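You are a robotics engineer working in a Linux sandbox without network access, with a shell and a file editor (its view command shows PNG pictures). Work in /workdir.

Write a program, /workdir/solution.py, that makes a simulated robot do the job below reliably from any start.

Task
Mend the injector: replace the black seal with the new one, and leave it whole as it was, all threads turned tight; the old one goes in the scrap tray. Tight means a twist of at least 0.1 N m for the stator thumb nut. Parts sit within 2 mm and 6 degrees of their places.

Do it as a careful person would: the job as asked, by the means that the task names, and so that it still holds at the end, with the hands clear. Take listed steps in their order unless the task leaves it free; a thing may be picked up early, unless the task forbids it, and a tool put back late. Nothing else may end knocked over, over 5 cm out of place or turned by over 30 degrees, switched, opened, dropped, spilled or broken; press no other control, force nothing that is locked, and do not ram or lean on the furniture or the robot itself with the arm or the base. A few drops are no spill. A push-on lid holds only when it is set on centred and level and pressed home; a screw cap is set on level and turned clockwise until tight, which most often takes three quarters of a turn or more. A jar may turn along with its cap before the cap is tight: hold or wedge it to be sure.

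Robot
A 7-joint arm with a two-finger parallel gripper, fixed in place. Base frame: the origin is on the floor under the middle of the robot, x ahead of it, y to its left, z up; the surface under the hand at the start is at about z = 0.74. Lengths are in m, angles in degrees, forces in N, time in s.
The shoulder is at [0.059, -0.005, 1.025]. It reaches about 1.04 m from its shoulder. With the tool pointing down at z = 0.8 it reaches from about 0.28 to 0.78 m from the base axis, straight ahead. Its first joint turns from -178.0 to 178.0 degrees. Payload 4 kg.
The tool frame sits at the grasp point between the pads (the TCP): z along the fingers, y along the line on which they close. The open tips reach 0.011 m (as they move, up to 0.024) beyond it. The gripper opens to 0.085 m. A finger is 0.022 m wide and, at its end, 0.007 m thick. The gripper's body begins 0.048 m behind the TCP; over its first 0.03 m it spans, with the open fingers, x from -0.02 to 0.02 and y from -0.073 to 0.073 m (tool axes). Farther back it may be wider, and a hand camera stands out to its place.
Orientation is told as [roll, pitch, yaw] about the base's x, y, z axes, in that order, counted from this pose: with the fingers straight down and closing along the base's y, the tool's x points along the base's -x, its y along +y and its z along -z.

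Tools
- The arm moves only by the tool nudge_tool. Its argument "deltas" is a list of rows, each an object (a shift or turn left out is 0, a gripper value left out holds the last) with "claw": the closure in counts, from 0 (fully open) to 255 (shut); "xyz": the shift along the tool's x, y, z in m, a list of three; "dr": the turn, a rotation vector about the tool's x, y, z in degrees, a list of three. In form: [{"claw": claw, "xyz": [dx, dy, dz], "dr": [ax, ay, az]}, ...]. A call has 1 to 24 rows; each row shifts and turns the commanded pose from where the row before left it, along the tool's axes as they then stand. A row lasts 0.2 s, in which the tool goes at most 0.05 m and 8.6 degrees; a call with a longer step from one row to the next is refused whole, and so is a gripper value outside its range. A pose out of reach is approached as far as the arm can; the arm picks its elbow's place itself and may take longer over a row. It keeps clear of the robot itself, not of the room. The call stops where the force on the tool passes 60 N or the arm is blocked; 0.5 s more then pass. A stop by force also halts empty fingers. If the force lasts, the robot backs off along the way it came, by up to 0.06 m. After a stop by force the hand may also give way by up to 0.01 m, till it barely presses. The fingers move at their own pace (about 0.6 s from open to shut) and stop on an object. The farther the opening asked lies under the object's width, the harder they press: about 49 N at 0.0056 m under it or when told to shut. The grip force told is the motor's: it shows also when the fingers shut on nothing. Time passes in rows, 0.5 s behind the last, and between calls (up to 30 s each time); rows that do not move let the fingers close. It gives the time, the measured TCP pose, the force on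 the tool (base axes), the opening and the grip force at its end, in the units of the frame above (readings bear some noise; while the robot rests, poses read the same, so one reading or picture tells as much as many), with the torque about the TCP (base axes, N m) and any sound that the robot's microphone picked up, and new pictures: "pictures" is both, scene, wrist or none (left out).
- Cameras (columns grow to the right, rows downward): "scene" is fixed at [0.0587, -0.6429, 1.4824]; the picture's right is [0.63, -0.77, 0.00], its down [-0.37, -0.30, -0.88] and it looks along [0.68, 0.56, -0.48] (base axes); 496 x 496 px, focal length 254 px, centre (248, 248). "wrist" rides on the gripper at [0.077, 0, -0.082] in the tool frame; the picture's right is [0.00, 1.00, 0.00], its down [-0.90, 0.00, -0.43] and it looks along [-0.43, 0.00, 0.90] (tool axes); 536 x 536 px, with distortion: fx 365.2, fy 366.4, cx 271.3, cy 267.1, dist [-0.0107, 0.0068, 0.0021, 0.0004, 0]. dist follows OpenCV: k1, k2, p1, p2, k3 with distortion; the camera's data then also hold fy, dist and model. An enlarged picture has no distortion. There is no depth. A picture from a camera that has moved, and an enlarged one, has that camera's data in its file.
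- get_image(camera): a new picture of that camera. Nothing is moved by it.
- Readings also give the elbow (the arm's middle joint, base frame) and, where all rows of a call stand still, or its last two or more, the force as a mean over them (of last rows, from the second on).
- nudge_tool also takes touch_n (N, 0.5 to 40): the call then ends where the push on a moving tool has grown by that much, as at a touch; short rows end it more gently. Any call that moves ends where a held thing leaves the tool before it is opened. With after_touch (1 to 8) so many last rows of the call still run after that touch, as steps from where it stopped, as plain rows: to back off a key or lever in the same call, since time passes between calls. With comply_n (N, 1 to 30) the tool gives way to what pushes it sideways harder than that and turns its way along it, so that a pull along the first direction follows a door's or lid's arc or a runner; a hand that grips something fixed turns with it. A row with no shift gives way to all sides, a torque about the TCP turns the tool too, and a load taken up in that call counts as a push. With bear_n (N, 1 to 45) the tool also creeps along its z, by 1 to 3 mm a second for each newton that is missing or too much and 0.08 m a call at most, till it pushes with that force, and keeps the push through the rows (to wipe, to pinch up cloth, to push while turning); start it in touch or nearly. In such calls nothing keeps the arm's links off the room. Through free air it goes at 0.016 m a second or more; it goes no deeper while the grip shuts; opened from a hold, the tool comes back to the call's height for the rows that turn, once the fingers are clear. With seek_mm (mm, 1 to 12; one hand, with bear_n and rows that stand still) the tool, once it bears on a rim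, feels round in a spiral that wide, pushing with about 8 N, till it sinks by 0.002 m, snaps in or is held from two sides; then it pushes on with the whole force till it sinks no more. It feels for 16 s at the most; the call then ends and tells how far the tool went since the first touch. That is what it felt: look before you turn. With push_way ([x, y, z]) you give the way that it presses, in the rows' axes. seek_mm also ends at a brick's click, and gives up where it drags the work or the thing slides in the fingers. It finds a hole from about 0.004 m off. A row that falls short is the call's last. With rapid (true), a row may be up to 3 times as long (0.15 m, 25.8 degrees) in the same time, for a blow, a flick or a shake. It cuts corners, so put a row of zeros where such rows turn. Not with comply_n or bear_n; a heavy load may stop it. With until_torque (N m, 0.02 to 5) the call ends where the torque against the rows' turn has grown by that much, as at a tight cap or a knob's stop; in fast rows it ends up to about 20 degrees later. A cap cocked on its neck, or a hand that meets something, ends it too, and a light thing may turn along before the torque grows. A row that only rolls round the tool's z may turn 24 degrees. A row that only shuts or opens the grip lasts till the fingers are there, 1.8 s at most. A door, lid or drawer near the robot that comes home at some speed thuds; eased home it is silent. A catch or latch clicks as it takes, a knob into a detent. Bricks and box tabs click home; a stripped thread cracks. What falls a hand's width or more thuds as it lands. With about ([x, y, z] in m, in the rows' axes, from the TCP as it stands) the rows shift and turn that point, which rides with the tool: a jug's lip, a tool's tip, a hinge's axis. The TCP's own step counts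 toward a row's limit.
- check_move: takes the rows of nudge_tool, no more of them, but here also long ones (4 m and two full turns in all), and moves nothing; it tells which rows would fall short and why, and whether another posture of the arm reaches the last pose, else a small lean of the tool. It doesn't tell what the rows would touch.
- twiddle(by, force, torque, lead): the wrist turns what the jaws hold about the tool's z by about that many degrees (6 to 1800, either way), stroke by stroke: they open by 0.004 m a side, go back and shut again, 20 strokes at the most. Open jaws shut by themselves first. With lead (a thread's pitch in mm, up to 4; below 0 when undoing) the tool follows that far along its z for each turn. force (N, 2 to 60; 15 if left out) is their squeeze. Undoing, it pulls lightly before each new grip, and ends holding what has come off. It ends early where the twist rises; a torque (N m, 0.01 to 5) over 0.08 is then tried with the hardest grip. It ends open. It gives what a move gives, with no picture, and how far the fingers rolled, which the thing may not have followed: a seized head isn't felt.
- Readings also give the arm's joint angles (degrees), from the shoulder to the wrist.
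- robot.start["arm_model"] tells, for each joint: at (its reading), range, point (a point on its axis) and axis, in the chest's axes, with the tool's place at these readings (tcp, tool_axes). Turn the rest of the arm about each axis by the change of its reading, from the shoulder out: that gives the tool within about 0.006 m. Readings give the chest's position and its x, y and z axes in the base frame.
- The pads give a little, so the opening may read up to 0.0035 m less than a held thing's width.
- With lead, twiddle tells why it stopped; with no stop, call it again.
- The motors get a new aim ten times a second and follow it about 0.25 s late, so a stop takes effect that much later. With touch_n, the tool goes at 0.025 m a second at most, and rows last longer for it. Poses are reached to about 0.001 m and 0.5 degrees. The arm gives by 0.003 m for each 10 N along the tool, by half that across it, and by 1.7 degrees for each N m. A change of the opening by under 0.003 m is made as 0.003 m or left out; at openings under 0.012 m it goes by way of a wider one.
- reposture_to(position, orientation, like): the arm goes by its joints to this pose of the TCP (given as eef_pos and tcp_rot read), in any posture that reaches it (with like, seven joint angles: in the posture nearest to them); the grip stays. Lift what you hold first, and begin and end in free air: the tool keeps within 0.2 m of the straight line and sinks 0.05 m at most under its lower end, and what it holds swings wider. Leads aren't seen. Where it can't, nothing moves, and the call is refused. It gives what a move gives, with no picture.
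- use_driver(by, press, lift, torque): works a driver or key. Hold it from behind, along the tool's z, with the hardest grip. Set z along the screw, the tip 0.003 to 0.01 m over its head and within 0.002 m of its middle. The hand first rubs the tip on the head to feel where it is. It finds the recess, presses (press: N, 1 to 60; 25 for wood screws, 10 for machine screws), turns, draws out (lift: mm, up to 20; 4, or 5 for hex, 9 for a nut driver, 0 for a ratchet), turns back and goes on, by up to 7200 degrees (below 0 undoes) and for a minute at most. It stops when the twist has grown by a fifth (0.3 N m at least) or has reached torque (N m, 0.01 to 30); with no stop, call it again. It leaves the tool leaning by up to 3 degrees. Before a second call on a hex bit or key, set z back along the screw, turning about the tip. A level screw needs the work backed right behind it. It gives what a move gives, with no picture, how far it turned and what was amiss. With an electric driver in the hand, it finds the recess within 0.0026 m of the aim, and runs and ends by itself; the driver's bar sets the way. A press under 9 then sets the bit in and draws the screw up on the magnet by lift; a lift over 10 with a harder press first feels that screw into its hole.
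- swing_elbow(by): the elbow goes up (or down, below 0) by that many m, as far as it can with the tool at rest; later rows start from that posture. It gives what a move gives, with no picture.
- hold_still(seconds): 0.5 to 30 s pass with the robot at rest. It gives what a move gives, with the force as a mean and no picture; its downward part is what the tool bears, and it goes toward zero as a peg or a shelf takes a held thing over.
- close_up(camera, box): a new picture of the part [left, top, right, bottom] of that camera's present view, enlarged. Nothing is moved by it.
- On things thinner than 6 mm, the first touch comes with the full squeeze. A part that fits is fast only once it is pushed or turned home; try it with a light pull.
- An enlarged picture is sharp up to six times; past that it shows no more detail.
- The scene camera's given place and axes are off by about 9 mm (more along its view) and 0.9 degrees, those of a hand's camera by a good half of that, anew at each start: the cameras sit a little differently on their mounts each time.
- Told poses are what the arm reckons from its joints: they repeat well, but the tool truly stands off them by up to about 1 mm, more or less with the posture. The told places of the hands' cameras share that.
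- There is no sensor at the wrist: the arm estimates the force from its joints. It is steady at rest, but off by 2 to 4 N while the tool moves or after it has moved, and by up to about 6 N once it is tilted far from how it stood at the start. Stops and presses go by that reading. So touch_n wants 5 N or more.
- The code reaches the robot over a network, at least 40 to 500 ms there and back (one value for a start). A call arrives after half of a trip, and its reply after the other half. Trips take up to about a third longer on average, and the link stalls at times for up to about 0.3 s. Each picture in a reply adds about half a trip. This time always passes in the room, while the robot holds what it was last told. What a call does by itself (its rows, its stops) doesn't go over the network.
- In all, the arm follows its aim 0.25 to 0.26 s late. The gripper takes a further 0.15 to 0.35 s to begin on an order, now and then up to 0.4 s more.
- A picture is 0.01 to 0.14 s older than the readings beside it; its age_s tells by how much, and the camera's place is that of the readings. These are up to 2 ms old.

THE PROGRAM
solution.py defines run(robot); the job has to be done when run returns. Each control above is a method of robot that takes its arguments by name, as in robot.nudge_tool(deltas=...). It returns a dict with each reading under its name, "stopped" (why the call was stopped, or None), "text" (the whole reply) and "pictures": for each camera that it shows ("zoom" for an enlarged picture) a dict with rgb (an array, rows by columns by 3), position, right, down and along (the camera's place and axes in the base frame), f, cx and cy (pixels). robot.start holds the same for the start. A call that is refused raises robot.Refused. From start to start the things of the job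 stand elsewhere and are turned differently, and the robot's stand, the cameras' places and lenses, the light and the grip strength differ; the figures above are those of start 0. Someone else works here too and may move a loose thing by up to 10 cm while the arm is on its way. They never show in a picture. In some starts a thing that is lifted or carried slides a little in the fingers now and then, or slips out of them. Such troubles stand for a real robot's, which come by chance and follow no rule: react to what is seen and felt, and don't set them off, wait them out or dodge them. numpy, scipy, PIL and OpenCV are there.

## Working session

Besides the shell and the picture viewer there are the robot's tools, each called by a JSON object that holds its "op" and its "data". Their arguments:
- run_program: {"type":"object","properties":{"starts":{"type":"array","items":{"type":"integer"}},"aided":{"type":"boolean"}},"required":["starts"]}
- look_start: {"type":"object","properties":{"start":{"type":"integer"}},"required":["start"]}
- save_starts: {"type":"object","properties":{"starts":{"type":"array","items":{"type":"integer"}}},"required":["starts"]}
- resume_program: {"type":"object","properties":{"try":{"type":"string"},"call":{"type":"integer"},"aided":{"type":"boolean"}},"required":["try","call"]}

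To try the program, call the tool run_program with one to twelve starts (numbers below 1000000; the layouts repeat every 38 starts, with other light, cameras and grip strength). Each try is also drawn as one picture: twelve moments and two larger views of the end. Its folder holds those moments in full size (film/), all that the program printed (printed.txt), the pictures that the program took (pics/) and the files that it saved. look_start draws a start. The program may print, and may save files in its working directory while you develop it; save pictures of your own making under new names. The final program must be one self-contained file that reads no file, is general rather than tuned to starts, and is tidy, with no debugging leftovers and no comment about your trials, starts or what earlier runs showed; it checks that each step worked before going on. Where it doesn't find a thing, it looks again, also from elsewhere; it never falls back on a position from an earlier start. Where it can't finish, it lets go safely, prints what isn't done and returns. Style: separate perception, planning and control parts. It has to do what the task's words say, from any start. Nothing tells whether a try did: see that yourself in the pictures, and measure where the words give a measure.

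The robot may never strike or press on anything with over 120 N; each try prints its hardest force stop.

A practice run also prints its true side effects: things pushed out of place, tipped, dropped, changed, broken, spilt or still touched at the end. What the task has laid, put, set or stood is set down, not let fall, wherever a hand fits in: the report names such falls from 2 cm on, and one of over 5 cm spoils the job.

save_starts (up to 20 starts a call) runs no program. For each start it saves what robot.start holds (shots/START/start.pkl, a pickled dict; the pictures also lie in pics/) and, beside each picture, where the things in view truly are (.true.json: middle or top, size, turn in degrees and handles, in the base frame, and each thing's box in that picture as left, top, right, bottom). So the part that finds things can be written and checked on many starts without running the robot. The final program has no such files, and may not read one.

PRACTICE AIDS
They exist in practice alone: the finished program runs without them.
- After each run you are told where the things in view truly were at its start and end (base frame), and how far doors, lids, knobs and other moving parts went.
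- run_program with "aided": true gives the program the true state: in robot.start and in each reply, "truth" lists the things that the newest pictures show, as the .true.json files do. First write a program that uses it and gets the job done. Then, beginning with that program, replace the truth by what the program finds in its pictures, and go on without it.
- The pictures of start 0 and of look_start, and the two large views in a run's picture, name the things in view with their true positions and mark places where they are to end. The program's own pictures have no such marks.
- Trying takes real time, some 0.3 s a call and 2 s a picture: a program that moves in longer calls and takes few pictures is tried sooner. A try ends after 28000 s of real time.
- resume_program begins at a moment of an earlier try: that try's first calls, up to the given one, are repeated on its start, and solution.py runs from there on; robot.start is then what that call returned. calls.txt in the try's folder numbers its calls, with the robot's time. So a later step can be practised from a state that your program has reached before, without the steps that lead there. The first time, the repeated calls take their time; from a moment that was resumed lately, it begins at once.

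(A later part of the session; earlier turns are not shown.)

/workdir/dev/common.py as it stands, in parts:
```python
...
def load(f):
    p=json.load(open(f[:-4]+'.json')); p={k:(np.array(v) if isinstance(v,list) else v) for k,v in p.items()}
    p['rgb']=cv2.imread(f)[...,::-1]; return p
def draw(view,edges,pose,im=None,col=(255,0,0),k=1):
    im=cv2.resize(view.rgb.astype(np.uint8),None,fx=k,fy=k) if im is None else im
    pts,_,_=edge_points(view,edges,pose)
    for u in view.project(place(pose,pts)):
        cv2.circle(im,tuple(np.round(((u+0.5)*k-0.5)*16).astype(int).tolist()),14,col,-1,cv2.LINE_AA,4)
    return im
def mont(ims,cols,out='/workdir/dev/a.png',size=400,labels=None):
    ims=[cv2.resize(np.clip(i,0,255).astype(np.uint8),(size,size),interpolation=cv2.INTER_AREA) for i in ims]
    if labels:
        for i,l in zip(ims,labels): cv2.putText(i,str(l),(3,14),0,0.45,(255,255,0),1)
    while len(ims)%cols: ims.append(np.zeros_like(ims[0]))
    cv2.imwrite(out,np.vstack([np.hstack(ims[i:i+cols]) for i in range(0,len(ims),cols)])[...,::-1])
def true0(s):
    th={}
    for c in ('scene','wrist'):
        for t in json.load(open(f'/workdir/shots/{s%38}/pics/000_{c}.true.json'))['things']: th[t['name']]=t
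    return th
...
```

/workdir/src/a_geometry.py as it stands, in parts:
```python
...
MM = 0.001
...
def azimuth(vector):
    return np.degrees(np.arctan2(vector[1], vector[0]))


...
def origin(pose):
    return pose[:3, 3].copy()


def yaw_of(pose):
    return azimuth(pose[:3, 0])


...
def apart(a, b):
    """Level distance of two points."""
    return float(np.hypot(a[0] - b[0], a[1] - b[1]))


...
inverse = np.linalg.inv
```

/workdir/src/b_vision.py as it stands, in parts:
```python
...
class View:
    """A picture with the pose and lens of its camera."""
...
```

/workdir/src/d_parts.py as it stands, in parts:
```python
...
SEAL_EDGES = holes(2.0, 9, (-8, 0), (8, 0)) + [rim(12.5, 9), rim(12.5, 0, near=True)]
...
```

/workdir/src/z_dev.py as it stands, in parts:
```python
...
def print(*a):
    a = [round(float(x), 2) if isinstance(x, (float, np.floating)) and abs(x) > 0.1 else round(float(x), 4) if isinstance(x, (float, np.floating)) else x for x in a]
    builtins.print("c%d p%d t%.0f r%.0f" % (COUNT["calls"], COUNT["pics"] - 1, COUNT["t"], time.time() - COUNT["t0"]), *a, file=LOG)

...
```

View /workdir/runs/010_start0/film.png

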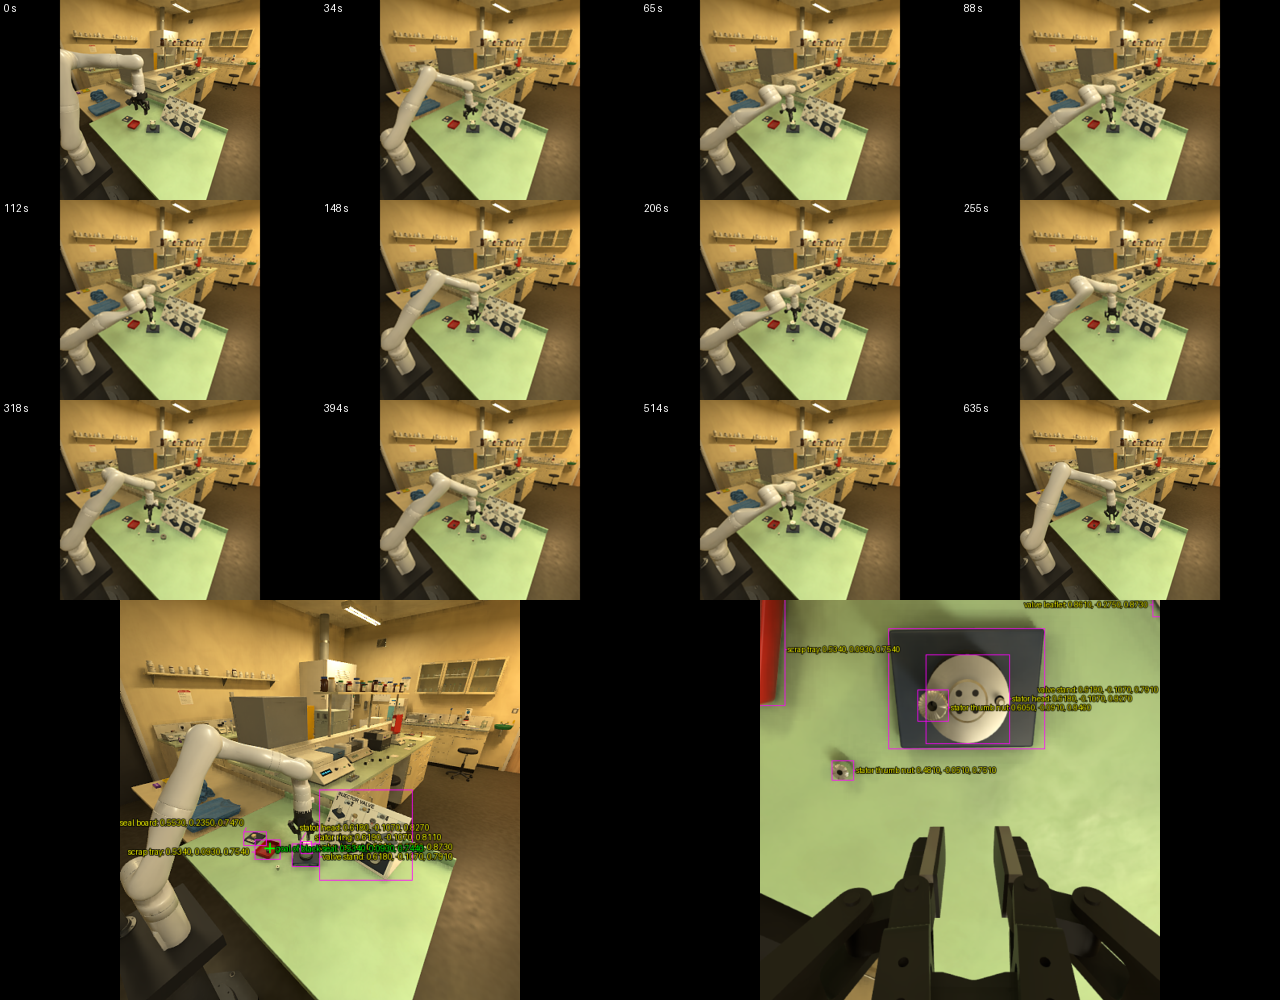

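```bash
cd /workdir && cat > dev/pm.py <<'E'
import sys
exec(open('/workdir/dev/common.py').read())
run=sys.argv[1]; cols=int(sys.argv[2]); size=int(sys.argv[3])
fs=sorted(glob.glob(f'/workdir/runs/{run}/pics/*.png'))
idx=[int(a) for a in sys.argv[4:]]
mont([cv2.imread(fs[i])[...,::-1] for i in idx],cols,size=size,labels=idx)
E
python3 dev/pm.py 010_start0 4 400 15 16 20 21 25 26 27 28 31 32 33 34
```

```text
(no output)
```

View /workdir/dev/a.png

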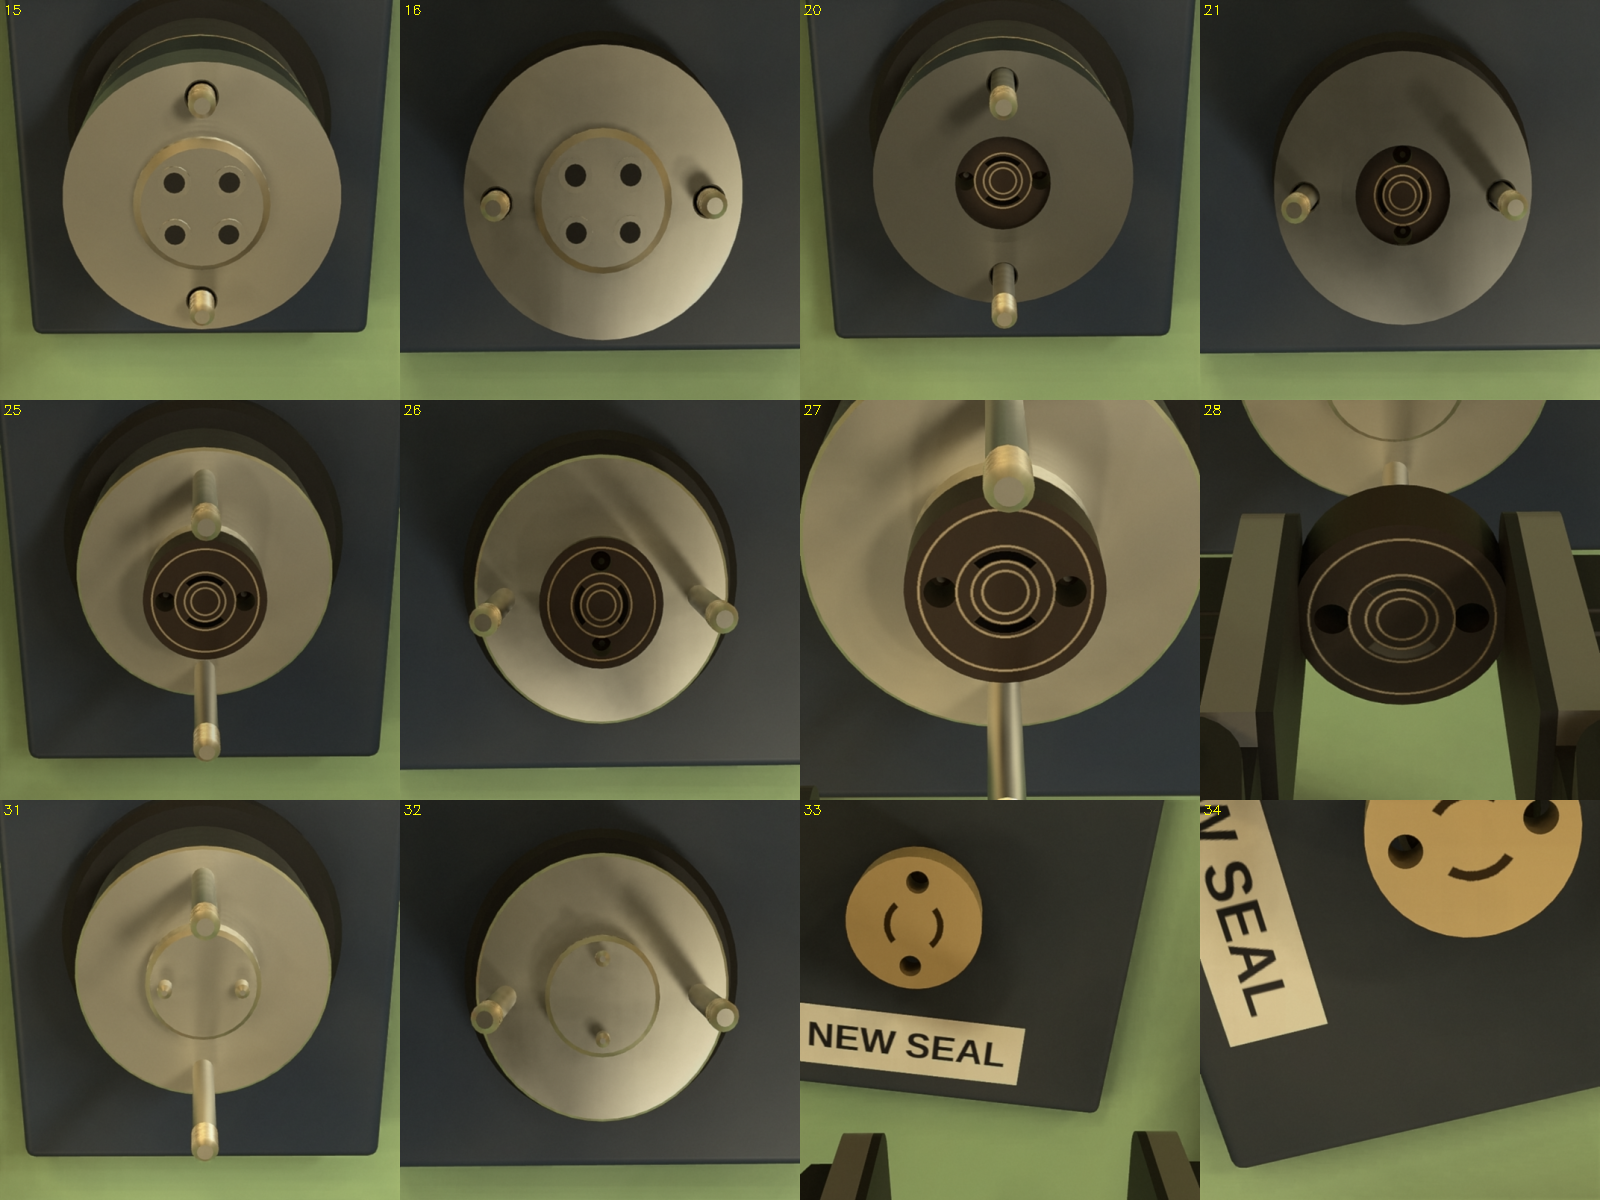

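```bash
cd /workdir && for s in 1 10; do echo "#### $s"; grep -v "locate\|^elbow\|^chest" runs/010_start$s/log.txt | cut -c1-200 | sed 's/^c\([0-9]*\) p\([0-9]*\) t[0-9]* r[0-9]*/c\1 p\2/' | awk '/stroke [0-9]/{printf "%s ", $5; next} {print}'; done
```

```text
#### 1
c0 p1 === step 0
c7 p4 things [array([0.2 , 0.61, 0.74]), array([-0.  ,  0.56,  0.74]), array([-0.15,  0.52,  0.74])]
c7 p4 === step 1
c15 p8 calibrated [  0.11   3.19 -10.53] [193.94 611.9  801.77] 134.44 0.37
c15 p8 === step 2
c17 p9 sight thumb nut [0.34 0.95 1.75]
1.4 0.9 1.1 1.1 1.2 0.3 4.4 c36 p9 === step 3
c38 p10 in hand thumb nut [-2.07 -0.04 -0.15] -0.0018 0.65 0.0156
c41 p11 in hand not seen thumb nut 0.0156
c42 p11 parked 1 True [135.34 473.93 741.71] 0.0156
c44 p11 === step 4
c47 p12 sight thumb nut [0.48 0.58 1.21]
1.4 0.5 0.1 1.4 0.8 0.8 3.4 c66 p12 === step 5
c68 p13 in hand thumb nut [ 0.66  0.42 -1.65] -0.0165 2.04 0.0156
c71 p14 in hand thumb nut [-2.84  0.76  1.82] 0.0062 1.91 0.0156
c72 p14 parked -1 True [299.65 502.03 741.41] 0.0156
c74 p14 === step 6
c82 p17 sight stator head [-0.02 -0.4  -0.39]
c87 p17 took stator head 0.0548
c89 p18 in hand stator head [-0.17 -0.95  0.85] -0.0535 0.88 0.0548
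c92 p19 in hand stator head [-0.15 -0.4   0.42] -0.0602 0.64 0.0548
c93 p19 parked stator head True [ 64.45 666.74 742.17] 0.0548
c95 p19 === step 7
c103 p22 sight stator ring [ 0.13 -0.06 -0.5 ]
c107 p22 took stator ring 0.0548
c109 p23 in hand stator ring [-0.05 -0.48 -0.16] -0.0516 0.17 0.0548
c112 p24 in hand stator ring [ 0.03 -0.32 -0.05] -0.0407 0.24 0.0548
c113 p24 parked stator ring True [227.3  425.82 739.27] 0.0548
c115 p24 === step 8
c120 p26 old seal {'name': 'black seal', 'centre': [0.194, 0.612, 0.812], 'size': [0.025, 0.025, 0.009], 'yaw': -46.0, 'tilt': 0, 'foot_top_z': [0.808, 0.817]} 89.56
c123 p27 sight black seal [ 0.06 -0.07 -1.59]
c126 p27 took black seal 0.0249
c129 p28 in hand black seal [-0.05  0.3  -0.05] -0.35 0.24 0.0249
c141 p32 === step 9
c144 p33 sight new seal [-7.78  6.01  0.41]
c148 p34 sight new seal [ 0.16 -0.82 -0.71]
c155 p34 took new seal 0.0255
c157 p35 in hand new seal [ 0.25 -0.06  1.38] -0.0632 4.92 0.0255
c161 p37 in hand new seal [ 0.53 -0.27  1.04] 0.0307 4.82 0.0255
c172 p38 fit new seal True [-0.56 -0.24 -1.89] [-1.0, -0.2, 0.1]
c174 p39 pressed [-0.56 -0.24 -1.99]
c176 p39 === step 10
c184 p42 sight stator ring [ 0.22 -0.07 -0.84]
c191 p42 took stator ring 0.0548
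c193 p43 in hand stator ring [-0.04 -0.5  -0.34] -0.19 0.2 0.0548
c197 p45 in hand stator ring [ 0.38 -0.61 -0.45] -0.11 0.34 0.0548
c208 p46 fit stator ring True [ 0.25  0.43 -0.65] [-0.2, -0.5, 1.1]
c210 p47 pressed [ 0.35  0.13 -0.85]
c212 p47 === step 11
c220 p50 sight stator head [ 0.04  0.47 -0.89]
c227 p50 took stator head 0.0548
c229 p51 in hand stator head [-0.2   0.03  0.22] 0.24 0.54 0.0548
c233 p53 in hand stator head [-0.02 -0.17  0.3 ] 0.31 0.4 0.0548
c244 p54 fit stator head True [ 0.61  0.25 -0.25] [0.4, -0.7, -1.6]
c246 p55 pressed [ 0.51  0.55 -0.35]
c248 p55 === step 12
c252 p56 sight thumb nut [0.92 1.99 1.67]
c257 p56 took thumb nut 0.0156
c259 p57 in hand not seen thumb nut 0.0156
c264 p59 in hand thumb nut [ 0.96  0.32 -0.9 ] -0.016 1.97 0.0156
c275 p60 fit thumb nut True [-0.56 -0.61  6.11] [0.6, -0.2, 1.0]
c278 p61 screw 0 -0.9 None [0.18, 0.05, -0.05]
c279 p61 pull 0.0
c284 p62 screw 1 0.2 None [0.17, -0.01, -0.04]
c285 p62 pull 0.1
c289 p62 screw 2 -1.7 None [0.47, 0.16, 0.07]
c292 p62 screw 3 -1.8 None [0.19, 0.16, -0.03]
c295 p62 screw 4 -0.3 None [0.22, 0.06, -0.11]
c299 p63 screw 5 -1.9 None [0.36, 0.18, 0.03]
c302 p63 screw 6 -0.1 None [0.19, 0.24, 0.12]
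c305 p63 screw 7 -0.4 stopped in row 3: the torque grew by the amount asked; the commanded pose is now the measured one [0.08, 0.09, -0.14]
c308 p63 , 53.7, 18.5, 73.6, 74.2]
fingers rolled: 1.0
strokes: 2
stopped: the twist at the wrist rose to the torque asked for
#### 10
c0 p1 === step 0
c7 p4 things [array([0.58, 0.38, 0.74]), array([0.45, 0.59, 0.74]), array([0.3 , 0.71, 0.74])]
c7 p4 === step 1
c15 p8 calibrated [ 1.42 -5.62 10.46] [581.76 380.74 801.92] 152.26 0.36
c15 p8 === step 2
c17 p9 sight thumb nut [0.6  0.4  1.43]
1.2 1.2 0.4 0.8 0.4 2.1 0.5 4.7 c37 p9 === step 3
c39 p10 in hand thumb nut [-0.75  0.22 -1.2 ] -0.0086 1.75 0.016
c42 p11 in hand thumb nut [-1.35  0.13 -0.53] 0.0054 1.81 0.016
c43 p11 parked 1 True [511.22 259.16 742.01] 0.0156
c45 p11 === step 4
c48 p12 sight thumb nut [0.65 0.42 1.33]
1.0 0.4 0.7 0.5 0.5 0.6 0.5 4.3 c71 p12 === step 5
c73 p13 in hand thumb nut [-0.1  -0.29 -0.27] 0.007 1.62 0.016
c76 p14 in hand thumb nut [ 0.17 -0.41 -0.21] 0.0282 2.69 0.016
c77 p14 parked -1 True [430.82 430.88 741.21] 0.016
c79 p14 === step 6
c87 p17 sight stator head [ 0.46  0.04 -0.25]
c93 p17 took stator head 0.0548
c95 p18 in hand stator head [-0.41  0.01  0.32] 0.9 0.99 0.0548
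c98 p19 in hand stator head [-0.34  0.04  0.4 ] 0.85 0.96 0.0548
c99 p19 parked stator head True [446.76 335.22 742.37] 0.0548
c101 p19 === step 7
c109 p22 sight stator ring [ 0.26 -0.18 -0.35]
c115 p22 took stator ring 0.0548
c117 p23 in hand stator ring [-0.14  0.28 -0.45] -1.4 0.0267 0.0548
c120 p24 in hand stator ring [-0.24  0.27 -0.45] 0.22 0.0762 0.0548
c121 p24 parked stator ring True [611.56 187.1  739.97] 0.0548
c123 p24 === step 8
c128 p26 old seal {'name': 'black seal', 'centre': [0.582, 0.381, 0.812], 'size': [0.025, 0.025, 0.009], 'yaw': -28.0, 'tilt': 0, 'foot_top_z': [0.808, 0.817]} 89.74
c131 p27 sight black seal [-0.17 -0.1  -1.89]
c142 p27 took black seal 0.0248
c145 p28 in hand black seal [-0.28 -0.25 -0.02] 0.0315 0.33 0.0248
c157 p32 === step 9
c160 p33 sight new seal [2.27 3.04 0.36]
c164 p34 sight new seal [-0.03  0.13  0.16]
c177 p34 took new seal 0.0092
c179 p35 in hand not seen new seal 0.0088
c183 p37 in hand not seen new seal 0.0088
c190 p38 fit new seal True [-0.02 -0.05  3.03] [1.5, 0.2, -1.5]
c191 p38 3132, 0.2641, 1.2329]
joints allow a turn about the tool's z of: [110.0, -280.0]
the tool went since the first touch: [0.0035, 0.0004, 0.0001]
stops so far: 1, the hardest at 62 N [3.48 0.35 3.03]
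c192 p38 fit new seal True [3.38 0.45 3.13] [-1.9, 1.4, 0.0]
c193 p38  since the first touch: [-0.0029, -0.0036, -0.0001]
stops so far: 1, the hardest at 62 N
stopped in row 3: it sank and bears again, or is held from two sides; the commanded pose is now the measured one [ 0.78 -3.45  2.83]
c194 p38 fit new seal True [ 0.78 -3.35  2.83] [1.5, -1.4, -0.9]
c195 p38 ent since the first touch: [0.0014, 0.0034, 0.0001]
stops so far: 1, the hardest at 62 N
stopped in row 3: it sank and bears again, or is held from two sides; the commanded pose is now the measured one [ 2.08 -0.05  2.73]
c197 p39 pressed [2.08 0.05 2.73]
c199 p39 === step 10
c207 p42 sight stator ring [ 0.56 -0.24 -0.62]
c215 p42 took stator ring 0.0548
c217 p43 in hand stator ring [-0.29  0.24 -0.15] 0.41 0.17 0.0548
c221 p45 in hand stator ring [ 0.13  0.13 -0.38] -1.14 0.39 0.0548
c228 p46 fit stator ring True [ 0.71  0.54 10.08] [0.2, -0.7, 0.2]
c229 p46 went since the first touch: [-0.0005, -0.0011, 0.0]
stops so far: 1, the hardest at 62 N
stopped in row 3: it sank and bears again, or is held from two sides; the commanded pose is now the measured one [ 0.31 -0.46  9.78]
c230 p46 fit stator ring True [ 0.51 -0.16  9.78] [-1.0, -0.9, -0.3]
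c231 p46 t since the first touch: [-0.0004, -0.0006, 0.0001]
stops so far: 1, the hardest at 62 N
stopped in row 3: it sank and bears again, or is held from two sides; the commanded pose is now the measured one [ 0.31 -0.66  9.78]
c232 p46 fit stator ring True [ 0.61 -0.46  9.78] [0.6, 0.3, 0.6]
c233 p46 went since the first touch: [-0.0004, -0.0007, 0.0]
stops so far: 1, the hardest at 62 N
stopped in row 3: it sank and bears again, or is held from two sides; the commanded pose is now the measured one [ 0.01 -1.26  9.78]
c235 p47 pressed [ 0.31 -0.76  9.68]
c237 p47 === step 11
c245 p50 sight stator head [ 0.31 -0.39 -0.75]
c251 p50 took stator head 0.0548
c253 p51 in hand not seen stator head 0.0548
c257 p53 in hand not seen stator head 0.0548
c268 p54 fit stator head True [-0.12  0.65 14.63] [0.6, -1.4, -1.4]
c269 p54 he first touch: [0.0001, 0.0002, 0.0]
stops so far: 1, the hardest at 62 N
stopped in row 3: it sank and bears again, or is held from two sides; the commanded pose is now the measured one [-0.02  0.85 14.63]
c270 p54 fit stator head True [-0.02  0.85 14.63] [1.4, -1.5, -3.2]
c271 p54 t since the first touch: [-0.0006, -0.0009, 0.0001]
stops so far: 1, the hardest at 62 N
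stopped in row 3: it sank and bears again, or is held from two sides; the commanded pose is now the measured one [-0.72  0.15 14.63]
c272 p54 fit stator head True [-0.52  0.35 14.63] [0.4, -1.2, -2.9]
c273 p54 ince the first touch: [-0.0004, 0.0001, 0.0]
stops so far: 1, the hardest at 62 N
stopped in row 3: it sank and bears again, or is held from two sides; the commanded pose is now the measured one [-0.82  0.55 14.73]
c275 p55 pressed [-0.42  0.65 14.53]
c277 p55 === step 12
c281 p56 sight thumb nut [1.67 0.76 1.55]
c287 p56 took thumb nut 0.0156
c289 p57 in hand thumb nut [ 1.01  0.2  -1.75] 0.0065 2.05 0.0156
c294 p59 in hand thumb nut [ 1.    0.09 -1.59] -0.0039 1.6 0.0156
c305 p60 fit thumb nut False [-0.44  0.82 11.33] [-5.5, 4.6, 24.4]
c308 p61 screw 0 -2.7 None [0.34, -0.26, 0.06]
c309 p61 pull 0.3
c314 p62 screw 1 -2.3 None [0.22, -0.21, 0.02]
c315 p62 pull 6.1
c319 p62 screw 2 0.9 stopped in row 2: the held thing left the tool; the commanded pose is now the measured one [0.34, -0.16, 0.03]
c322 p62 , 92.5]
stops so far: 1, the hardest at 62 N
fingers rolled: 0.0
strokes: 0
stopped: the jaws are shut, and hold nothing
```

```bash
cd /workdir && cat > dev/tr.py <<'E'
import sys,json
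run=sys.argv[1]; a,b=int(sys.argv[2]),int(sys.argv[3])
for l in open(f'/workdir/runs/{run}/trace.jsonl'):
    r=json.loads(l)
    if not a<=r['n']<=b: continue
    if 'eef_pos' not in r: print(r['n'],r['call'],'pic',r['pic'],r['by'][1:3]); continue
    row=r['rows']
    rs='' if not row else str(row[0])+'x'+str({k:([round(x*(1000 if k=='xyz' else 1),1) for x in v] if isinstance(v,list) else v) for k,v in row[1].items()}).replace("'","").replace(' ','')
    print(r['n'],'t%.0f'%r['t'],r['by'][1] if len(sys.argv)<5 else r['by'][1:4],rs,r['kw'] or '',[round(x*1000,1) for x in r['eef_pos']],r['tcp_rot'],'F',r['contact_force'],'g',r['finger_gap'],r['grasp_force'],'j7',r['joint angles'][6],(r['stopped'] or '')[:70],r.get('sound') or r.get('heard') or '')
E
python3 dev/tr.py 010_start10 158 183; python3 dev/pm.py 010_start10 4 400 33 34 35 36 37 38 39 40
```

```text
158 t375 move 14x{xyz:[21.2,-21.3,0.9],dr:[0.0,0.0,-0.3],claw:132}  [321.7, 665.3, 896.0] [-0.2, 0.5, -113.6] F [1.5, -0.7, -0.6] g 0.0404 0.1 j7 -2.4  
159 t376 move 5x{xyz:[0.0,-0.0,16.2],dr:[0.0,0.0,0.0]}  [321.8, 665.7, 814.8] [-0.2, 0.5, -113.6] F [-0.2, -1.4, -0.9] g 0.0404 0.0 j7 -7.6  
160 close_up pic 33 ['sight', 'new_seal']
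161 t378 move 5x{xyz:[0.0,-0.0,-16.2],dr:[0.0,0.0,0.0]}  [321.7, 665.7, 895.9] [-0.2, 0.6, -113.6] F [-1.2, 1.2, 0.2] g 0.0404 0.0 j7 -3.0  
162 t381 move 6x{xyz:[1.7,2.6,-0.0],dr:[0.0,0.0,-7.9],claw:132}  [329.6, 664.7, 895.0] [0.3, 0.8, -89.8] F [-0.3, 0.6, -1.1] g 0.0404 0.1 j7 22.0  
163 t382 move 5x{xyz:[-0.0,0.0,16.1],dr:[0.0,-0.0,-0.0]}  [330.4, 666.0, 815.2] [0.1, 0.8, -89.8] F [0.8, -0.1, -1.0] g 0.0404 0.0 j7 18.5  
164 close_up pic 34 ['sight', 'take']
165 t384 move 1x{xyz:[20.1,0.0,22.4],dr:[0.0,-0.0,0.0],claw:138}  [328.9, 685.9, 791.3] [0.3, 1.0, -89.8] F [0.7, 0.3, -1.6] g 0.0404 0.0 j7 21.5  
166 t384 move 4x{xyz:[7.6,-2.6,-0.2],dr:[0.0,-0.0,-0.0]}  [329.4, 686.1, 792.5] [0.4, 1.0, -89.8] F [0.8, -0.6, -2.3] g 0.0404 0.0 j7 21.5  
167 t385 move 4x{xyz:[7.6,-2.8,0.1],dr:[0.0,-0.0,-0.0]}  [326.7, 688.5, 791.6] [0.5, 1.2, -89.8] F [1.1, -0.3, -1.7] g 0.0404 0.1 j7 21.2  
168 t386 move 3x{xyz:[9.1,-3.3,-0.1],dr:[0.0,-0.0,-0.0]}  [325.7, 690.3, 791.5] [0.6, 1.5, -89.8] F [0.9, -0.5, -2.6] g 0.0404 0.1 j7 21.1  
169 t387 move 3x{xyz:[8.4,-3.2,-0.2],dr:[-0.0,-0.0,-0.0]}  [323.5, 692.3, 791.6] [0.6, 1.7, -89.9] F [0.5, -0.4, -2.5] g 0.0404 0.2 j7 20.8  
170 t388 move 3x{xyz:[7.5,-2.8,-0.1],dr:[-0.0,-0.0,-0.0]}  [322.2, 694.8, 791.5] [0.4, 2.1, -89.9] F [0.6, -0.5, -2.7] g 0.0404 0.0 j7 20.8  
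171 t389 move 3x{xyz:[6.6,-2.8,-0.2],dr:[-0.0,-0.0,-0.0]}  [318.5, 699.1, 791.9] [0.9, 2.5, -89.9] F [-0.7, 0.6, -1.4] g 0.0404 0.0 j7 20.3  
172 t389 move 2x{xyz:[7.1,-3.5,-0.1],dr:[-0.0,-0.0,-0.0]}  [315.6, 701.5, 791.9] [1.0, 2.7, -89.9] F [-0.6, 0.5, -0.3] g 0.0404 0.0 j7 20.0  
173 t391 move 4x{xyz:[0.0,0.0,3.1],dr:[0.0,-0.0,-0.0]} {'touch_n': 9} [316.5, 701.8, 779.4] [0.8, 2.8, -89.8] F [-0.5, -0.5, -0.5] g 0.038 0.2 j7 19.6  
174 t392 move 2x{xyz:[5.5,-3.1,-0.1],dr:[-0.0,-0.0,-0.0]}  [312.4, 706.1, 779.7] [1.0, 3.1, -89.7] F [0.8, -0.7, -1.1] g 0.038 0.1 j7 19.9  
175 t393 move 1x{xyz:[5.3,-4.4,0.2],dr:[-0.0,0.0,0.0]}  [307.7, 710.1, 779.5] [1.4, 3.3, -89.7] F [0.5, -1.0, -0.8] g 0.038 0.1 j7 19.3  
176 t394 move 1x{xyz:[-0.1,-1.0,-0.0],dr:[0.0,-0.0,-0.0]}  [307.0, 709.5, 779.6] [1.4, 3.3, -89.7] F [0.8, -0.1, -1.3] g 0.038 0.1 j7 19.2  
177 t395 grip 1x{claw:255}  [307.0, 709.5, 779.5] [1.4, 3.3, -89.7] F [0.0, 1.4, -1.3] g 0.0092 44.3 j7 19.2  
178 t398 move 5x{xyz:[0.0,0.0,-4.0],dr:[0.0,-0.0,-0.0]}  [305.7, 708.8, 799.7] [1.6, 3.3, -89.7] F [0.0, -1.9, -1.1] g 0.0088 44.0 j7 19.2  
179 close_up pic 35 ['inspect', 'fit']
180 t399 move 5x{xyz:[0.0,-0.0,-17.5],dr:[-0.0,-0.0,-0.0]}  [305.3, 706.6, 817.0] [1.5, 3.4, -89.7] F [-0.5, -0.2, -1.1] g 0.0088 44.0 j7 19.4  
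181 t404 move 20x{xyz:[-24.9,20.1,0.0],dr:[0.0,0.0,8.3]}  [489.0, 168.4, 787.0] [-2.0, -3.0, 104.3] F [0.7, -0.1, -1.3] g 0.0088 43.8 j7 -64.8  
182 close_up pic 36 ['fit', 'new_seal']
183 close_up pic 37 ['inspect', 'fit']
```

View /workdir/dev/a.png

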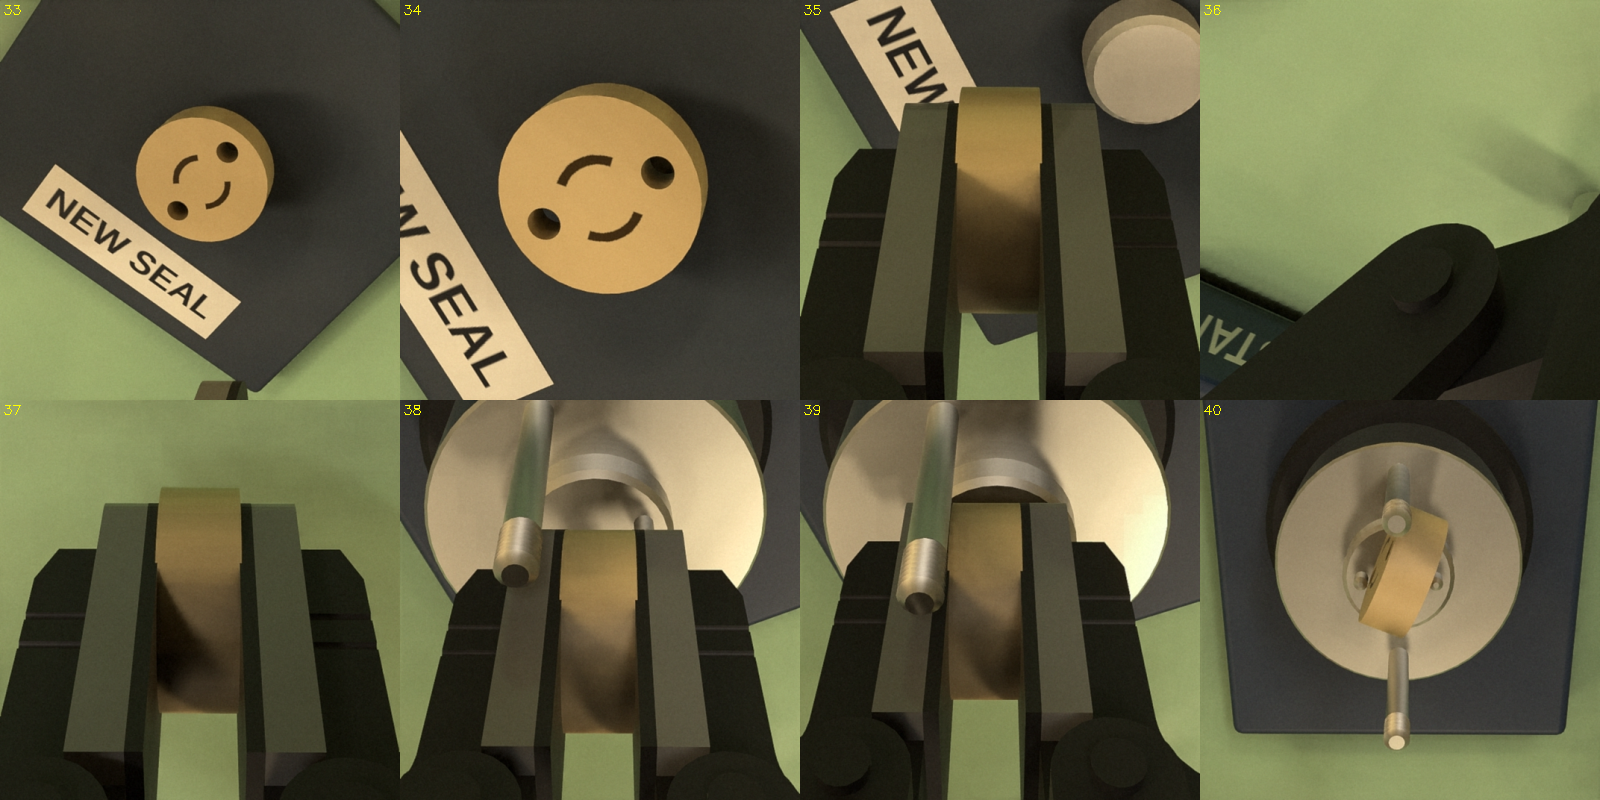

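```bash
cd /workdir && cat > dev/reach.py <<'E'
exec(open('/workdir/dev/common.py').read())
for s in range(38):
    st=pickle.load(open(f'/workdir/shots/{s}/start.pkl','rb')); th=true0(s)
    m=st['arm_model']
    if s==0: print(m, [k for k in st])
    J=m['joints'] if 'joints' in m else m
    sh=np.array(J[1]['point'])+np.array(st['chest position'])
    out=[]
    for n in ('valve stand','scrap tray','scrap','new seal','seal board'):
        if n in th:
            c=np.array(th[n].get('centre',th[n].get('top'))); out.append('%s %.3f az%.0f'%(n[:7],apart(c,sh),azimuth(c-sh)))
    print(s,sh,' | '.join(out))
E
python3 dev/reach.py
```

```text
{'at': [-11.94, 12.72, 22.12, 81.18, -4.89, 87.12, -146.37], 'range': [[-175.0, 175.0], [-126.0, 126.0], [-175.0, 175.0], [2.0, 145.0], [-175.0, 175.0], [-117.0, 117.0], [-175.0, 175.0]], 'point': [[0.06, 0.0, -0.1284], [0.0589, -0.0053, 0.0], [0.1029, -0.0211, 0.2052], [0.1517, -0.0254, 0.4099], [0.3282, -0.1359, 0.3985], [0.4162, -0.1946, 0.393], [0.4163, -0.194, 0.2256]], 'axis': [[0.0, 0.0, 1.0], [0.2068, 0.9784, 0.0], [-0.2154, 0.0455, -0.9755], [0.5509, 0.8304, -0.0829], [-0.8298, 0.5557, 0.0519], [0.5565, 0.8308, 0.0022], [0.0002, -0.0027, 1.0]], 'slides': [False, False, False, False, False, False, False], 'tcp': [0.4162, -0.1936, 0.0835], 'tool_axes': [[-1.0, 0.0032, 0.0002], [0.0032, 1.0, 0.0027], [-0.0002, 0.0027, -1.0]]} ['stopped', 'text', 't', 'eef_pos', 'tcp_rot', 'contact_force', 'wrist_torque', 'finger_gap', 'grasp_force', 'joint angles', 'elbow', 'chest position', 'chest axes', 'pictures', 'arm_model']Traceback (most recent call last):
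  File "/workdir/dev/reach.py", line 7, in <module>
    sh=np.array(J[1]['point'])+np.array(st['chest position'])
                ~^^^
KeyError: 1
```

```bash
cd /workdir && cat > dev/reach.py <<'E'
exec(open('/workdir/dev/common.py').read())
for s in range(38):
    st=pickle.load(open(f'/workdir/shots/{s}/start.pkl','rb')); th=true0(s)
    m=st['arm_model']
    sh=np.array(st['chest axes']).T@np.array(m['point'][0])+np.array(st['chest position'])
    out=[]
    for n in ('valve stand','scrap','new seal','seal board'):
        if n in th:
            c=np.array(th[n].get('centre',th[n].get('top'))); out.append('%s %.3f az%.0f'%(n[:7],apart(c,sh),azimuth(c-sh)))
    print(s,sh,st['chest position'],' | '.join(out))
E
python3 dev/reach.py; cd /workdir; for s in 5 37; do echo "#### $s"; grep -v "locate\|^elbow\|^chest\|===" runs/010_start$s/log.txt | cut -c1-120 | sed 's/^c\([0-9]*\) p\([0-9]*\) t[0-9]* r[0-9]*/c\1 p\2/' | awk '/stroke [0-9]/{printf "%s ", $5; next} {print}' | grep -i "seal\|fit\|press\|screw\|pull\|stop\|roll\|^[0-9]"; done
```

```text
0 [ 0.06  -0.     0.896] [-0.0, 0.0, 1.0248] valve s 0.568 az-11 | scrap 0.483 az11
1 [0.06  0.    0.896] [0.0001, -0.0, 1.0249] valve s 0.625 az78 | scrap 0.561 az97 | new sea 0.569 az112
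2 [0.06  0.    0.897] [0.0, -0.0, 1.0251] valve s 0.597 az18 | scrap 0.621 az41
3 [0.06  0.    0.897] [0.0002, 0.0, 1.025] valve s 0.547 az38 | scrap 0.613 az55 | new sea 0.602 az71
4 [ 0.06  -0.     0.896] [-0.0001, -0.0001, 1.0248] valve s 0.626 az75 | scrap 0.506 az96 | new sea 0.566 az110 | seal bo 0.566 az110
5 [0.06  0.    0.896] [0.0001, 0.0, 1.0249] valve s 0.637 az33 | scrap 0.662 az50 | new sea 0.679 az63
6 [0.06  0.    0.897] [-0.0, 0.0001, 1.025] valve s 0.530 az30 | scrap 0.612 az48 | new sea 0.561 az68 | seal bo 0.561 az68
7 [ 0.06  -0.     0.896] [0.0001, -0.0002, 1.0248] valve s 0.653 az33 | scrap 0.528 az47 | new sea 0.579 az59 | seal bo 0.579 az59
8 [ 0.06  -0.     0.896] [0.0001, -0.0001, 1.0247] valve s 0.631 az34 | scrap 0.567 az58 | new sea 0.595 az73 | seal bo 0.595 az73
9 [0.06  0.    0.896] [-0.0, 0.0, 1.0246] valve s 0.636 az22 | scrap 0.660 az43 | new sea 0.650 az55 | seal bo 0.650 az55
10 [0.06  0.    0.896] [0.0, 0.0, 1.0247] valve s 0.646 az36 | scrap 0.698 az56 | new sea 0.751 az71
11 [ 0.06  -0.     0.896] [-0.0002, -0.0001, 1.0248] valve s 0.653 az28 | scrap 0.565 az54 | new sea 0.572 az72
12 [0.06  0.    0.896] [-0.0, -0.0, 1.0249] valve s 0.607 az21 | scrap 0.685 az43 | new sea 0.667 az55
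13 [0.06  0.    0.896] [-0.0001, -0.0, 1.0248] valve s 0.497 az19 | scrap 0.562 az47 | new sea 0.596 az66
14 [0.06  0.    0.896] [-0.0001, 0.0001, 1.0248] valve s 0.640 az-33 | scrap 0.452 az-13 | new sea 0.462 az9 | seal bo 0.462 az9
15 [ 0.06  -0.     0.896] [-0.0, -0.0002, 1.0249] valve s 0.644 az21 | scrap 0.656 az38 | new sea 0.637 az52
16 [0.06  0.    0.896] [-0.0, 0.0, 1.0248] valve s 0.605 az32 | scrap 0.615 az51 | new sea 0.623 az64
17 [ 0.06  -0.     0.896] [-0.0, -0.0001, 1.0249] valve s 0.661 az23 | scrap 0.646 az41 | new sea 0.617 az56
18 [0.06  0.    0.896] [-0.0, -0.0, 1.0247] valve s 0.587 az34 | scrap 0.551 az51 | new sea 0.588 az68
19 [0.06  0.    0.896] [0.0, 0.0001, 1.0246] valve s 0.663 az27 | scrap 0.677 az49 | new sea 0.640 az65 | seal bo 0.640 az65
20 [0.06  0.    0.896] [0.0001, 0.0, 1.0249] valve s 0.692 az34 | scrap 0.612 az55 | new sea 0.710 az67
21 [0.06  0.    0.896] [-0.0, 0.0002, 1.0248] valve s 0.681 az23 | scrap 0.607 az45 | seal bo 0.660 az59
22 [0.06  0.    0.896] [0.0, 0.0001, 1.0248] valve s 0.665 az36 | scrap 0.714 az49 | seal bo 0.698 az64
23 [ 0.06  -0.     0.896] [0.0001, -0.0001, 1.0248] valve s 0.585 az18 | scrap 0.509 az41 | new sea 0.532 az60
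24 [0.06  0.    0.896] [0.0, -0.0, 1.0248] valve s 0.656 az38 | scrap 0.614 az55 | new sea 0.680 az68
25 [0.06  0.    0.896] [0.0001, 0.0001, 1.0248] valve s 0.699 az30 | scrap 0.629 az44 | new sea 0.588 az62 | seal bo 0.588 az62
26 [0.06  0.    0.896] [-0.0, 0.0001, 1.0249] valve s 0.579 az66 | scrap 0.559 az96 | new sea 0.531 az112
27 [ 0.06  -0.     0.896] [0.0002, -0.0001, 1.0248] valve s 0.474 az36 | scrap 0.567 az53
28 [0.06  0.    0.896] [-0.0, 0.0001, 1.0248] valve s 0.607 az33 | scrap 0.664 az52 | new sea 0.653 az65 | seal bo 0.653 az65
29 [0.06  0.    0.896] [-0.0, 0.0, 1.0247] valve s 0.607 az36 | scrap 0.589 az51
30 [0.06  0.    0.896] [-0.0001, -0.0, 1.0248] valve s 0.636 az40 | scrap 0.724 az53 | new sea 0.749 az63
31 [ 0.06  -0.     0.896] [0.0001, -0.0001, 1.0249] valve s 0.547 az29 | scrap 0.591 az47
32 [ 0.06  -0.     0.896] [0.0, -0.0001, 1.0248] valve s 0.467 az79 | scrap 0.512 az97 | new sea 0.549 az111
33 [0.06  0.    0.896] [-0.0001, 0.0001, 1.0248] valve s 0.493 az69 | scrap 0.525 az94 | new sea 0.591 az109
34 [0.06  0.    0.896] [0.0, 0.0001, 1.0247] valve s 0.663 az31 | scrap 0.598 az49 | new sea 0.583 az63 | seal bo 0.583 az63
35 [ 0.06  -0.     0.896] [-0.0002, -0.0001, 1.0247] valve s 0.682 az31 | scrap 0.680 az45 | new sea 0.690 az63
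36 [0.06  0.    0.896] [-0.0001, 0.0, 1.0249] valve s 0.703 az22 | scrap 0.583 az35 | new sea 0.553 az50 | seal bo 0.553 az50
37 [ 0.06  -0.     0.896] [0.0001, -0.0, 1.0248] valve s 0.406 az78 | scrap 0.541 az96 | new sea 0.619 az112
#### 5
0.9 1.5 1.4 0.9 2.5 0.8 3.4 c39 p10 in hand thumb nut [-0.57 -0.02 -1.38] -0.0023 0.87 0.016
1.0 1.1 1.2 1.2 2.1 2.3 3.3 c71 p13 in hand thumb nut [-0.5  -0.07 -1.79] 0.0022 0.94 0.016
c125 p26 old seal {'name': 'black seal', 'centre': [0.597, 0.343, 0.812], 'size': [0.025, 0.025, 0.009], 'yaw'
c128 p27 sight black seal [-0.05  0.28 -2.16]
c135 p27 took black seal 0.025
c138 p28 in hand black seal [-0.07  0.15  0.81] -0.0611 0.27 0.025
c153 p33 sight new seal [-6.44  3.44  1.93]
c157 p34 sight new seal [-0.14  0.01 -0.27]
c166 p34 took new seal 0.0254
c168 p35 in hand new seal [ 0.14 -0.64  0.16] 0.0551 4.94 0.0254
c172 p37 in hand new seal [ 0.2  -1.05 -0.14] -0.21 4.88 0.0254
c179 p38 fit new seal True [ 0.54 -0.04 -2.26] [-0.1, 0.2, 0.3]
c181 p39 pressed [ 0.54 -0.14 -2.36]
c213 p46 fit stator ring True [ 0.2  -0.2  -0.85] [-1.7, 0.0, 1.0]
c215 p47 pressed [ 0.4   0.   -1.65]
c241 p54 fit stator head True [-0.38  0.22  0.25] [-0.2, 0.2, -0.6]
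c243 p55 pressed [-0.18  0.82  0.05]
c271 p60 fit thumb nut True [-0.86 -0.16  5.84] [0.2, 0.6, 0.6]
c274 p61 screw 0 -0.8 None [0.06, 0.18, -0.02]
c275 p61 pull 0.1
c280 p62 screw 1 -1.1 None [0.08, 0.11, 0.02]
c281 p62 pull 0.1
c285 p62 screw 2 -0.2 None [-0.04, -0.08, -0.02]
c288 p62 screw 3 -1.3 None [0.09, 0.08, 0.16]
c291 p62 screw 4 0.2 None [-0.01, 0.36, 0.19]
c295 p63 screw 5 -0.5 None [-0.12, 0.05, 0.14]
c298 p63 screw 6 -1.1 stopped in row 13: the torque grew by the amount asked; the commanded pose is now the m
fingers rolled: 2.0
stopped: the twist at the wrist rose to the torque asked for
#### 37
1.1 1.3 1.4 1.5 1.5 1.3 4.4 c37 p10 in hand thumb nut [-0.32  0.44 -0.67] -0.0015 0.59 0.0155
1.5 1.7 1.7 1.1 1.3 1.7 4.5 c69 p13 in hand thumb nut [-0.89  0.43 -1.75] -0.0032 0.97 0.0158
c126 p26 old seal {'name': 'black seal', 'centre': [0.147, 0.397, 0.812], 'size': [0.025, 0.025, 0.009], 'yaw'
c129 p27 sight black seal [ 1.21  0.37 -2.23]
c134 p27 took black seal 0.0248
c137 p28 in hand black seal [ 0.44 -0.25  1.21] 0.15 0.29 0.0248
c152 p33 sight new seal [-2.85  0.19  1.18]
c156 p34 sight new seal [-0.    0.28 -0.06]
c160 p34 took new seal 0.0251
c162 p35 in hand new seal [0.53 0.06 0.94] -0.0423 4.72 0.0251
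c166 p37 in hand new seal [ 0.56 -0.02  0.73] 0.0525 4.66 0.0251
c170 p38 fit new seal True [ 0.81  0.09 -2.09] [1.1, -1.0, 3.8]
c172 p39 pressed [ 0.81  0.19 -2.09]
c203 p46 fit stator ring True [ 0.42 -0.37 -0.72] [0.1, 0.4, -0.5]
c205 p47 pressed [ 0.62  0.03 -1.22]
c242 p54 fit stator head True [ 0.85 -0.45  0.01] [-0.2, 0.1, -1.2]
c244 p55 pressed [ 0.85 -0.35 -0.19]
c274 p60 fit thumb nut True [ 0.5  -0.77  5.88] [1.3, 0.1, 1.7]
c277 p61 screw 0 -0.7 None [-0.14, -0.05, 0.1]
c278 p61 pull 0.0
c283 p62 screw 1 -1.0 None [-0.06, -0.12, 0.15]
c284 p62 pull 0.1
c288 p62 screw 2 -1.9 None [-0.01, -0.08, 0.19]
c291 p62 screw 3 -1.5 None [-0.07, -0.19, 0.18]
c294 p62 screw 4 -1.8 None [-0.14, 0.08, 0.16]
c298 p63 screw 5 -1.5 None [-0.1, 0.04, 0.11]
c301 p63 screw 6 -1.3 None [-0.1, 0.11, 0.27]
c304 p63 screw 7 -2.6 stopped in row 4: the torque grew by the amount asked; the commanded pose is now the me
fingers rolled: 2.0
stopped: the twist at the wrist rose to the torque asked for
```

```bash
cd /workdir && cat >> dev/common.py <<'E'
def note(*a): pass
def notes(run):
    out=[]; f=open(f'/workdir/runs/{run}/notes.pkl','rb')
    while True:
        try: out.append(pickle.load(f))
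        except EOFError: return out
def pics(run): return sorted(glob.glob(f'/workdir/runs/{run}/pics/*.png'))
def view_of(run,n):
    vw=View(load(pics(run)[n['pic']])); vw.pose=n['cam']; return vw
def trace(run): return [json.loads(l) for l in open(f'/workdir/runs/{run}/trace.jsonl')]
E
cat > dev/t1.py <<'E'
exec(open('/workdir/dev/common.py').read())
ims=[];lab=[]
for run in ('010_start10','010_start1','010_start5','010_start37'):
    for n in notes(run):
        if n['part']=='new seal' and n['pic']<38:
            t=[t for t in n['truth'] if t['name']=='new seal']
            d=inverse(n['guess'])@n['pose']
            print(run,n['pic'],n['by'],round(n['score'],2),n['support'],origin(n['pose'])/MM,round(yaw_of(n['pose']),1),Rotation.from_matrix(d[:3,:3]).as_rotvec(degrees=True),t and (t[0]['centre'],t[0]['yaw'],t[0]['tilt']))
            vw=view_of(run,n); ims.append(draw(vw,SEAL_EDGES,n['pose'])); lab.append((run[-7:],n['pic']))
mont(ims,4,labels=lab)
E
python3 dev/t1.py
```

```text
010_start10 33 sight 0.9 [1. 1. 1. 1.] [306.267 709.044 755.356] 24.0 [ 0.     0.    24.044] ([0.306, 0.71, 0.759], -66.0, 0)
010_start10 34 sight 0.9 [1.    1.    0.973 1.   ] [306.233 709.175 755.513] 24.0 [ 0.     0.    -0.028] ([0.306, 0.71, 0.759], -66.0, 0)
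010_start10 35 inspect 0.2 [0.215 0.134 0.161 0.14 ] [305.538 710.394 776.743] 32.5 [0.677 0.617 8.513] ([0.306, 0.71, 0.782], -91.0, 92)
010_start10 37 inspect 0.16 [0.35  0.14  0.197 0.113] [484.78  172.685 761.473] -153.0 [ -2.644   2.182 -10.546] ([0.49, 0.169, 0.77], 105.0, 88)
010_start1 33 sight 0.89 [1.    1.    0.987 1.   ] [-155.776  528.013  755.411] -77.9 [  0.      0.    -77.903] ([-0.155, 0.527, 0.759], 12.0, 0)
010_start1 34 sight 0.9 [1.    1.    0.987 1.   ] [-155.611  527.188  754.704] -77.9 [ 0.     0.    -0.034] ([-0.155, 0.527, 0.759], 12.0, 0)
010_start1 35 inspect 0.74 [1.    1.    0.812 0.961] [-155.778  527.195  777.05 ] -78.0 [ 0.112 -4.92  -0.058] ([-0.155, 0.527, 0.781], 12.0, 5)
010_start1 37 inspect 0.65 [0.606 1.    0.814 0.933] [235.452 568.211 866.27 ] -136.0 [ 0.013 -4.817  0.031] ([0.236, 0.568, 0.871], -46.0, 5)
010_start5 33 sight 0.87 [1.    1.    0.987 1.   ] [369.56  605.444 756.925] 83.0 [ 0.     0.    83.015] ([0.368, 0.605, 0.759], -7.0, 0)
010_start5 34 sight 0.9 [1.    1.    0.987 1.   ] [369.42  605.45  756.654] 83.0 [0.    0.    0.019] ([0.368, 0.605, 0.759], -7.0, 0)
010_start5 35 inspect 0.72 [1.    1.    0.76  0.966] [369.266 606.188 777.026] 83.1 [-0.076 -4.94   0.052] ([0.368, 0.606, 0.78], -7.0, 5)
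010_start5 37 inspect 0.7 [0.99  1.    0.769 0.945] [554.761 386.221 863.729] 44.8 [-0.313 -4.873 -0.219] ([0.553, 0.386, 0.867], -45.0, 5)
010_start37 33 sight 0.89 [1.   1.   0.96 1.  ] [-174.847  574.186  756.183] 86.6 [ 0.     0.    86.583] ([-0.175, 0.573, 0.759], -4.0, 0)
010_start37 34 sight 0.9 [1. 1. 1. 1.] [-174.852  574.468  756.119] 86.6 [ 0.    0.   -0.01] ([-0.175, 0.573, 0.759], -4.0, 0)
010_start37 35 inspect 0.76 [0.987 1.    0.869 0.966] [-174.282  575.469  776.993] 86.5 [ 0.269 -4.716 -0.031] ([-0.174, 0.574, 0.78], -4.0, 5)
010_start37 37 inspect 0.72 [1.    1.    0.721 0.966] [203.127 375.763 864.652] 68.1 [ 0.203 -4.655  0.061] ([0.203, 0.375, 0.868], -22.0, 5)
```

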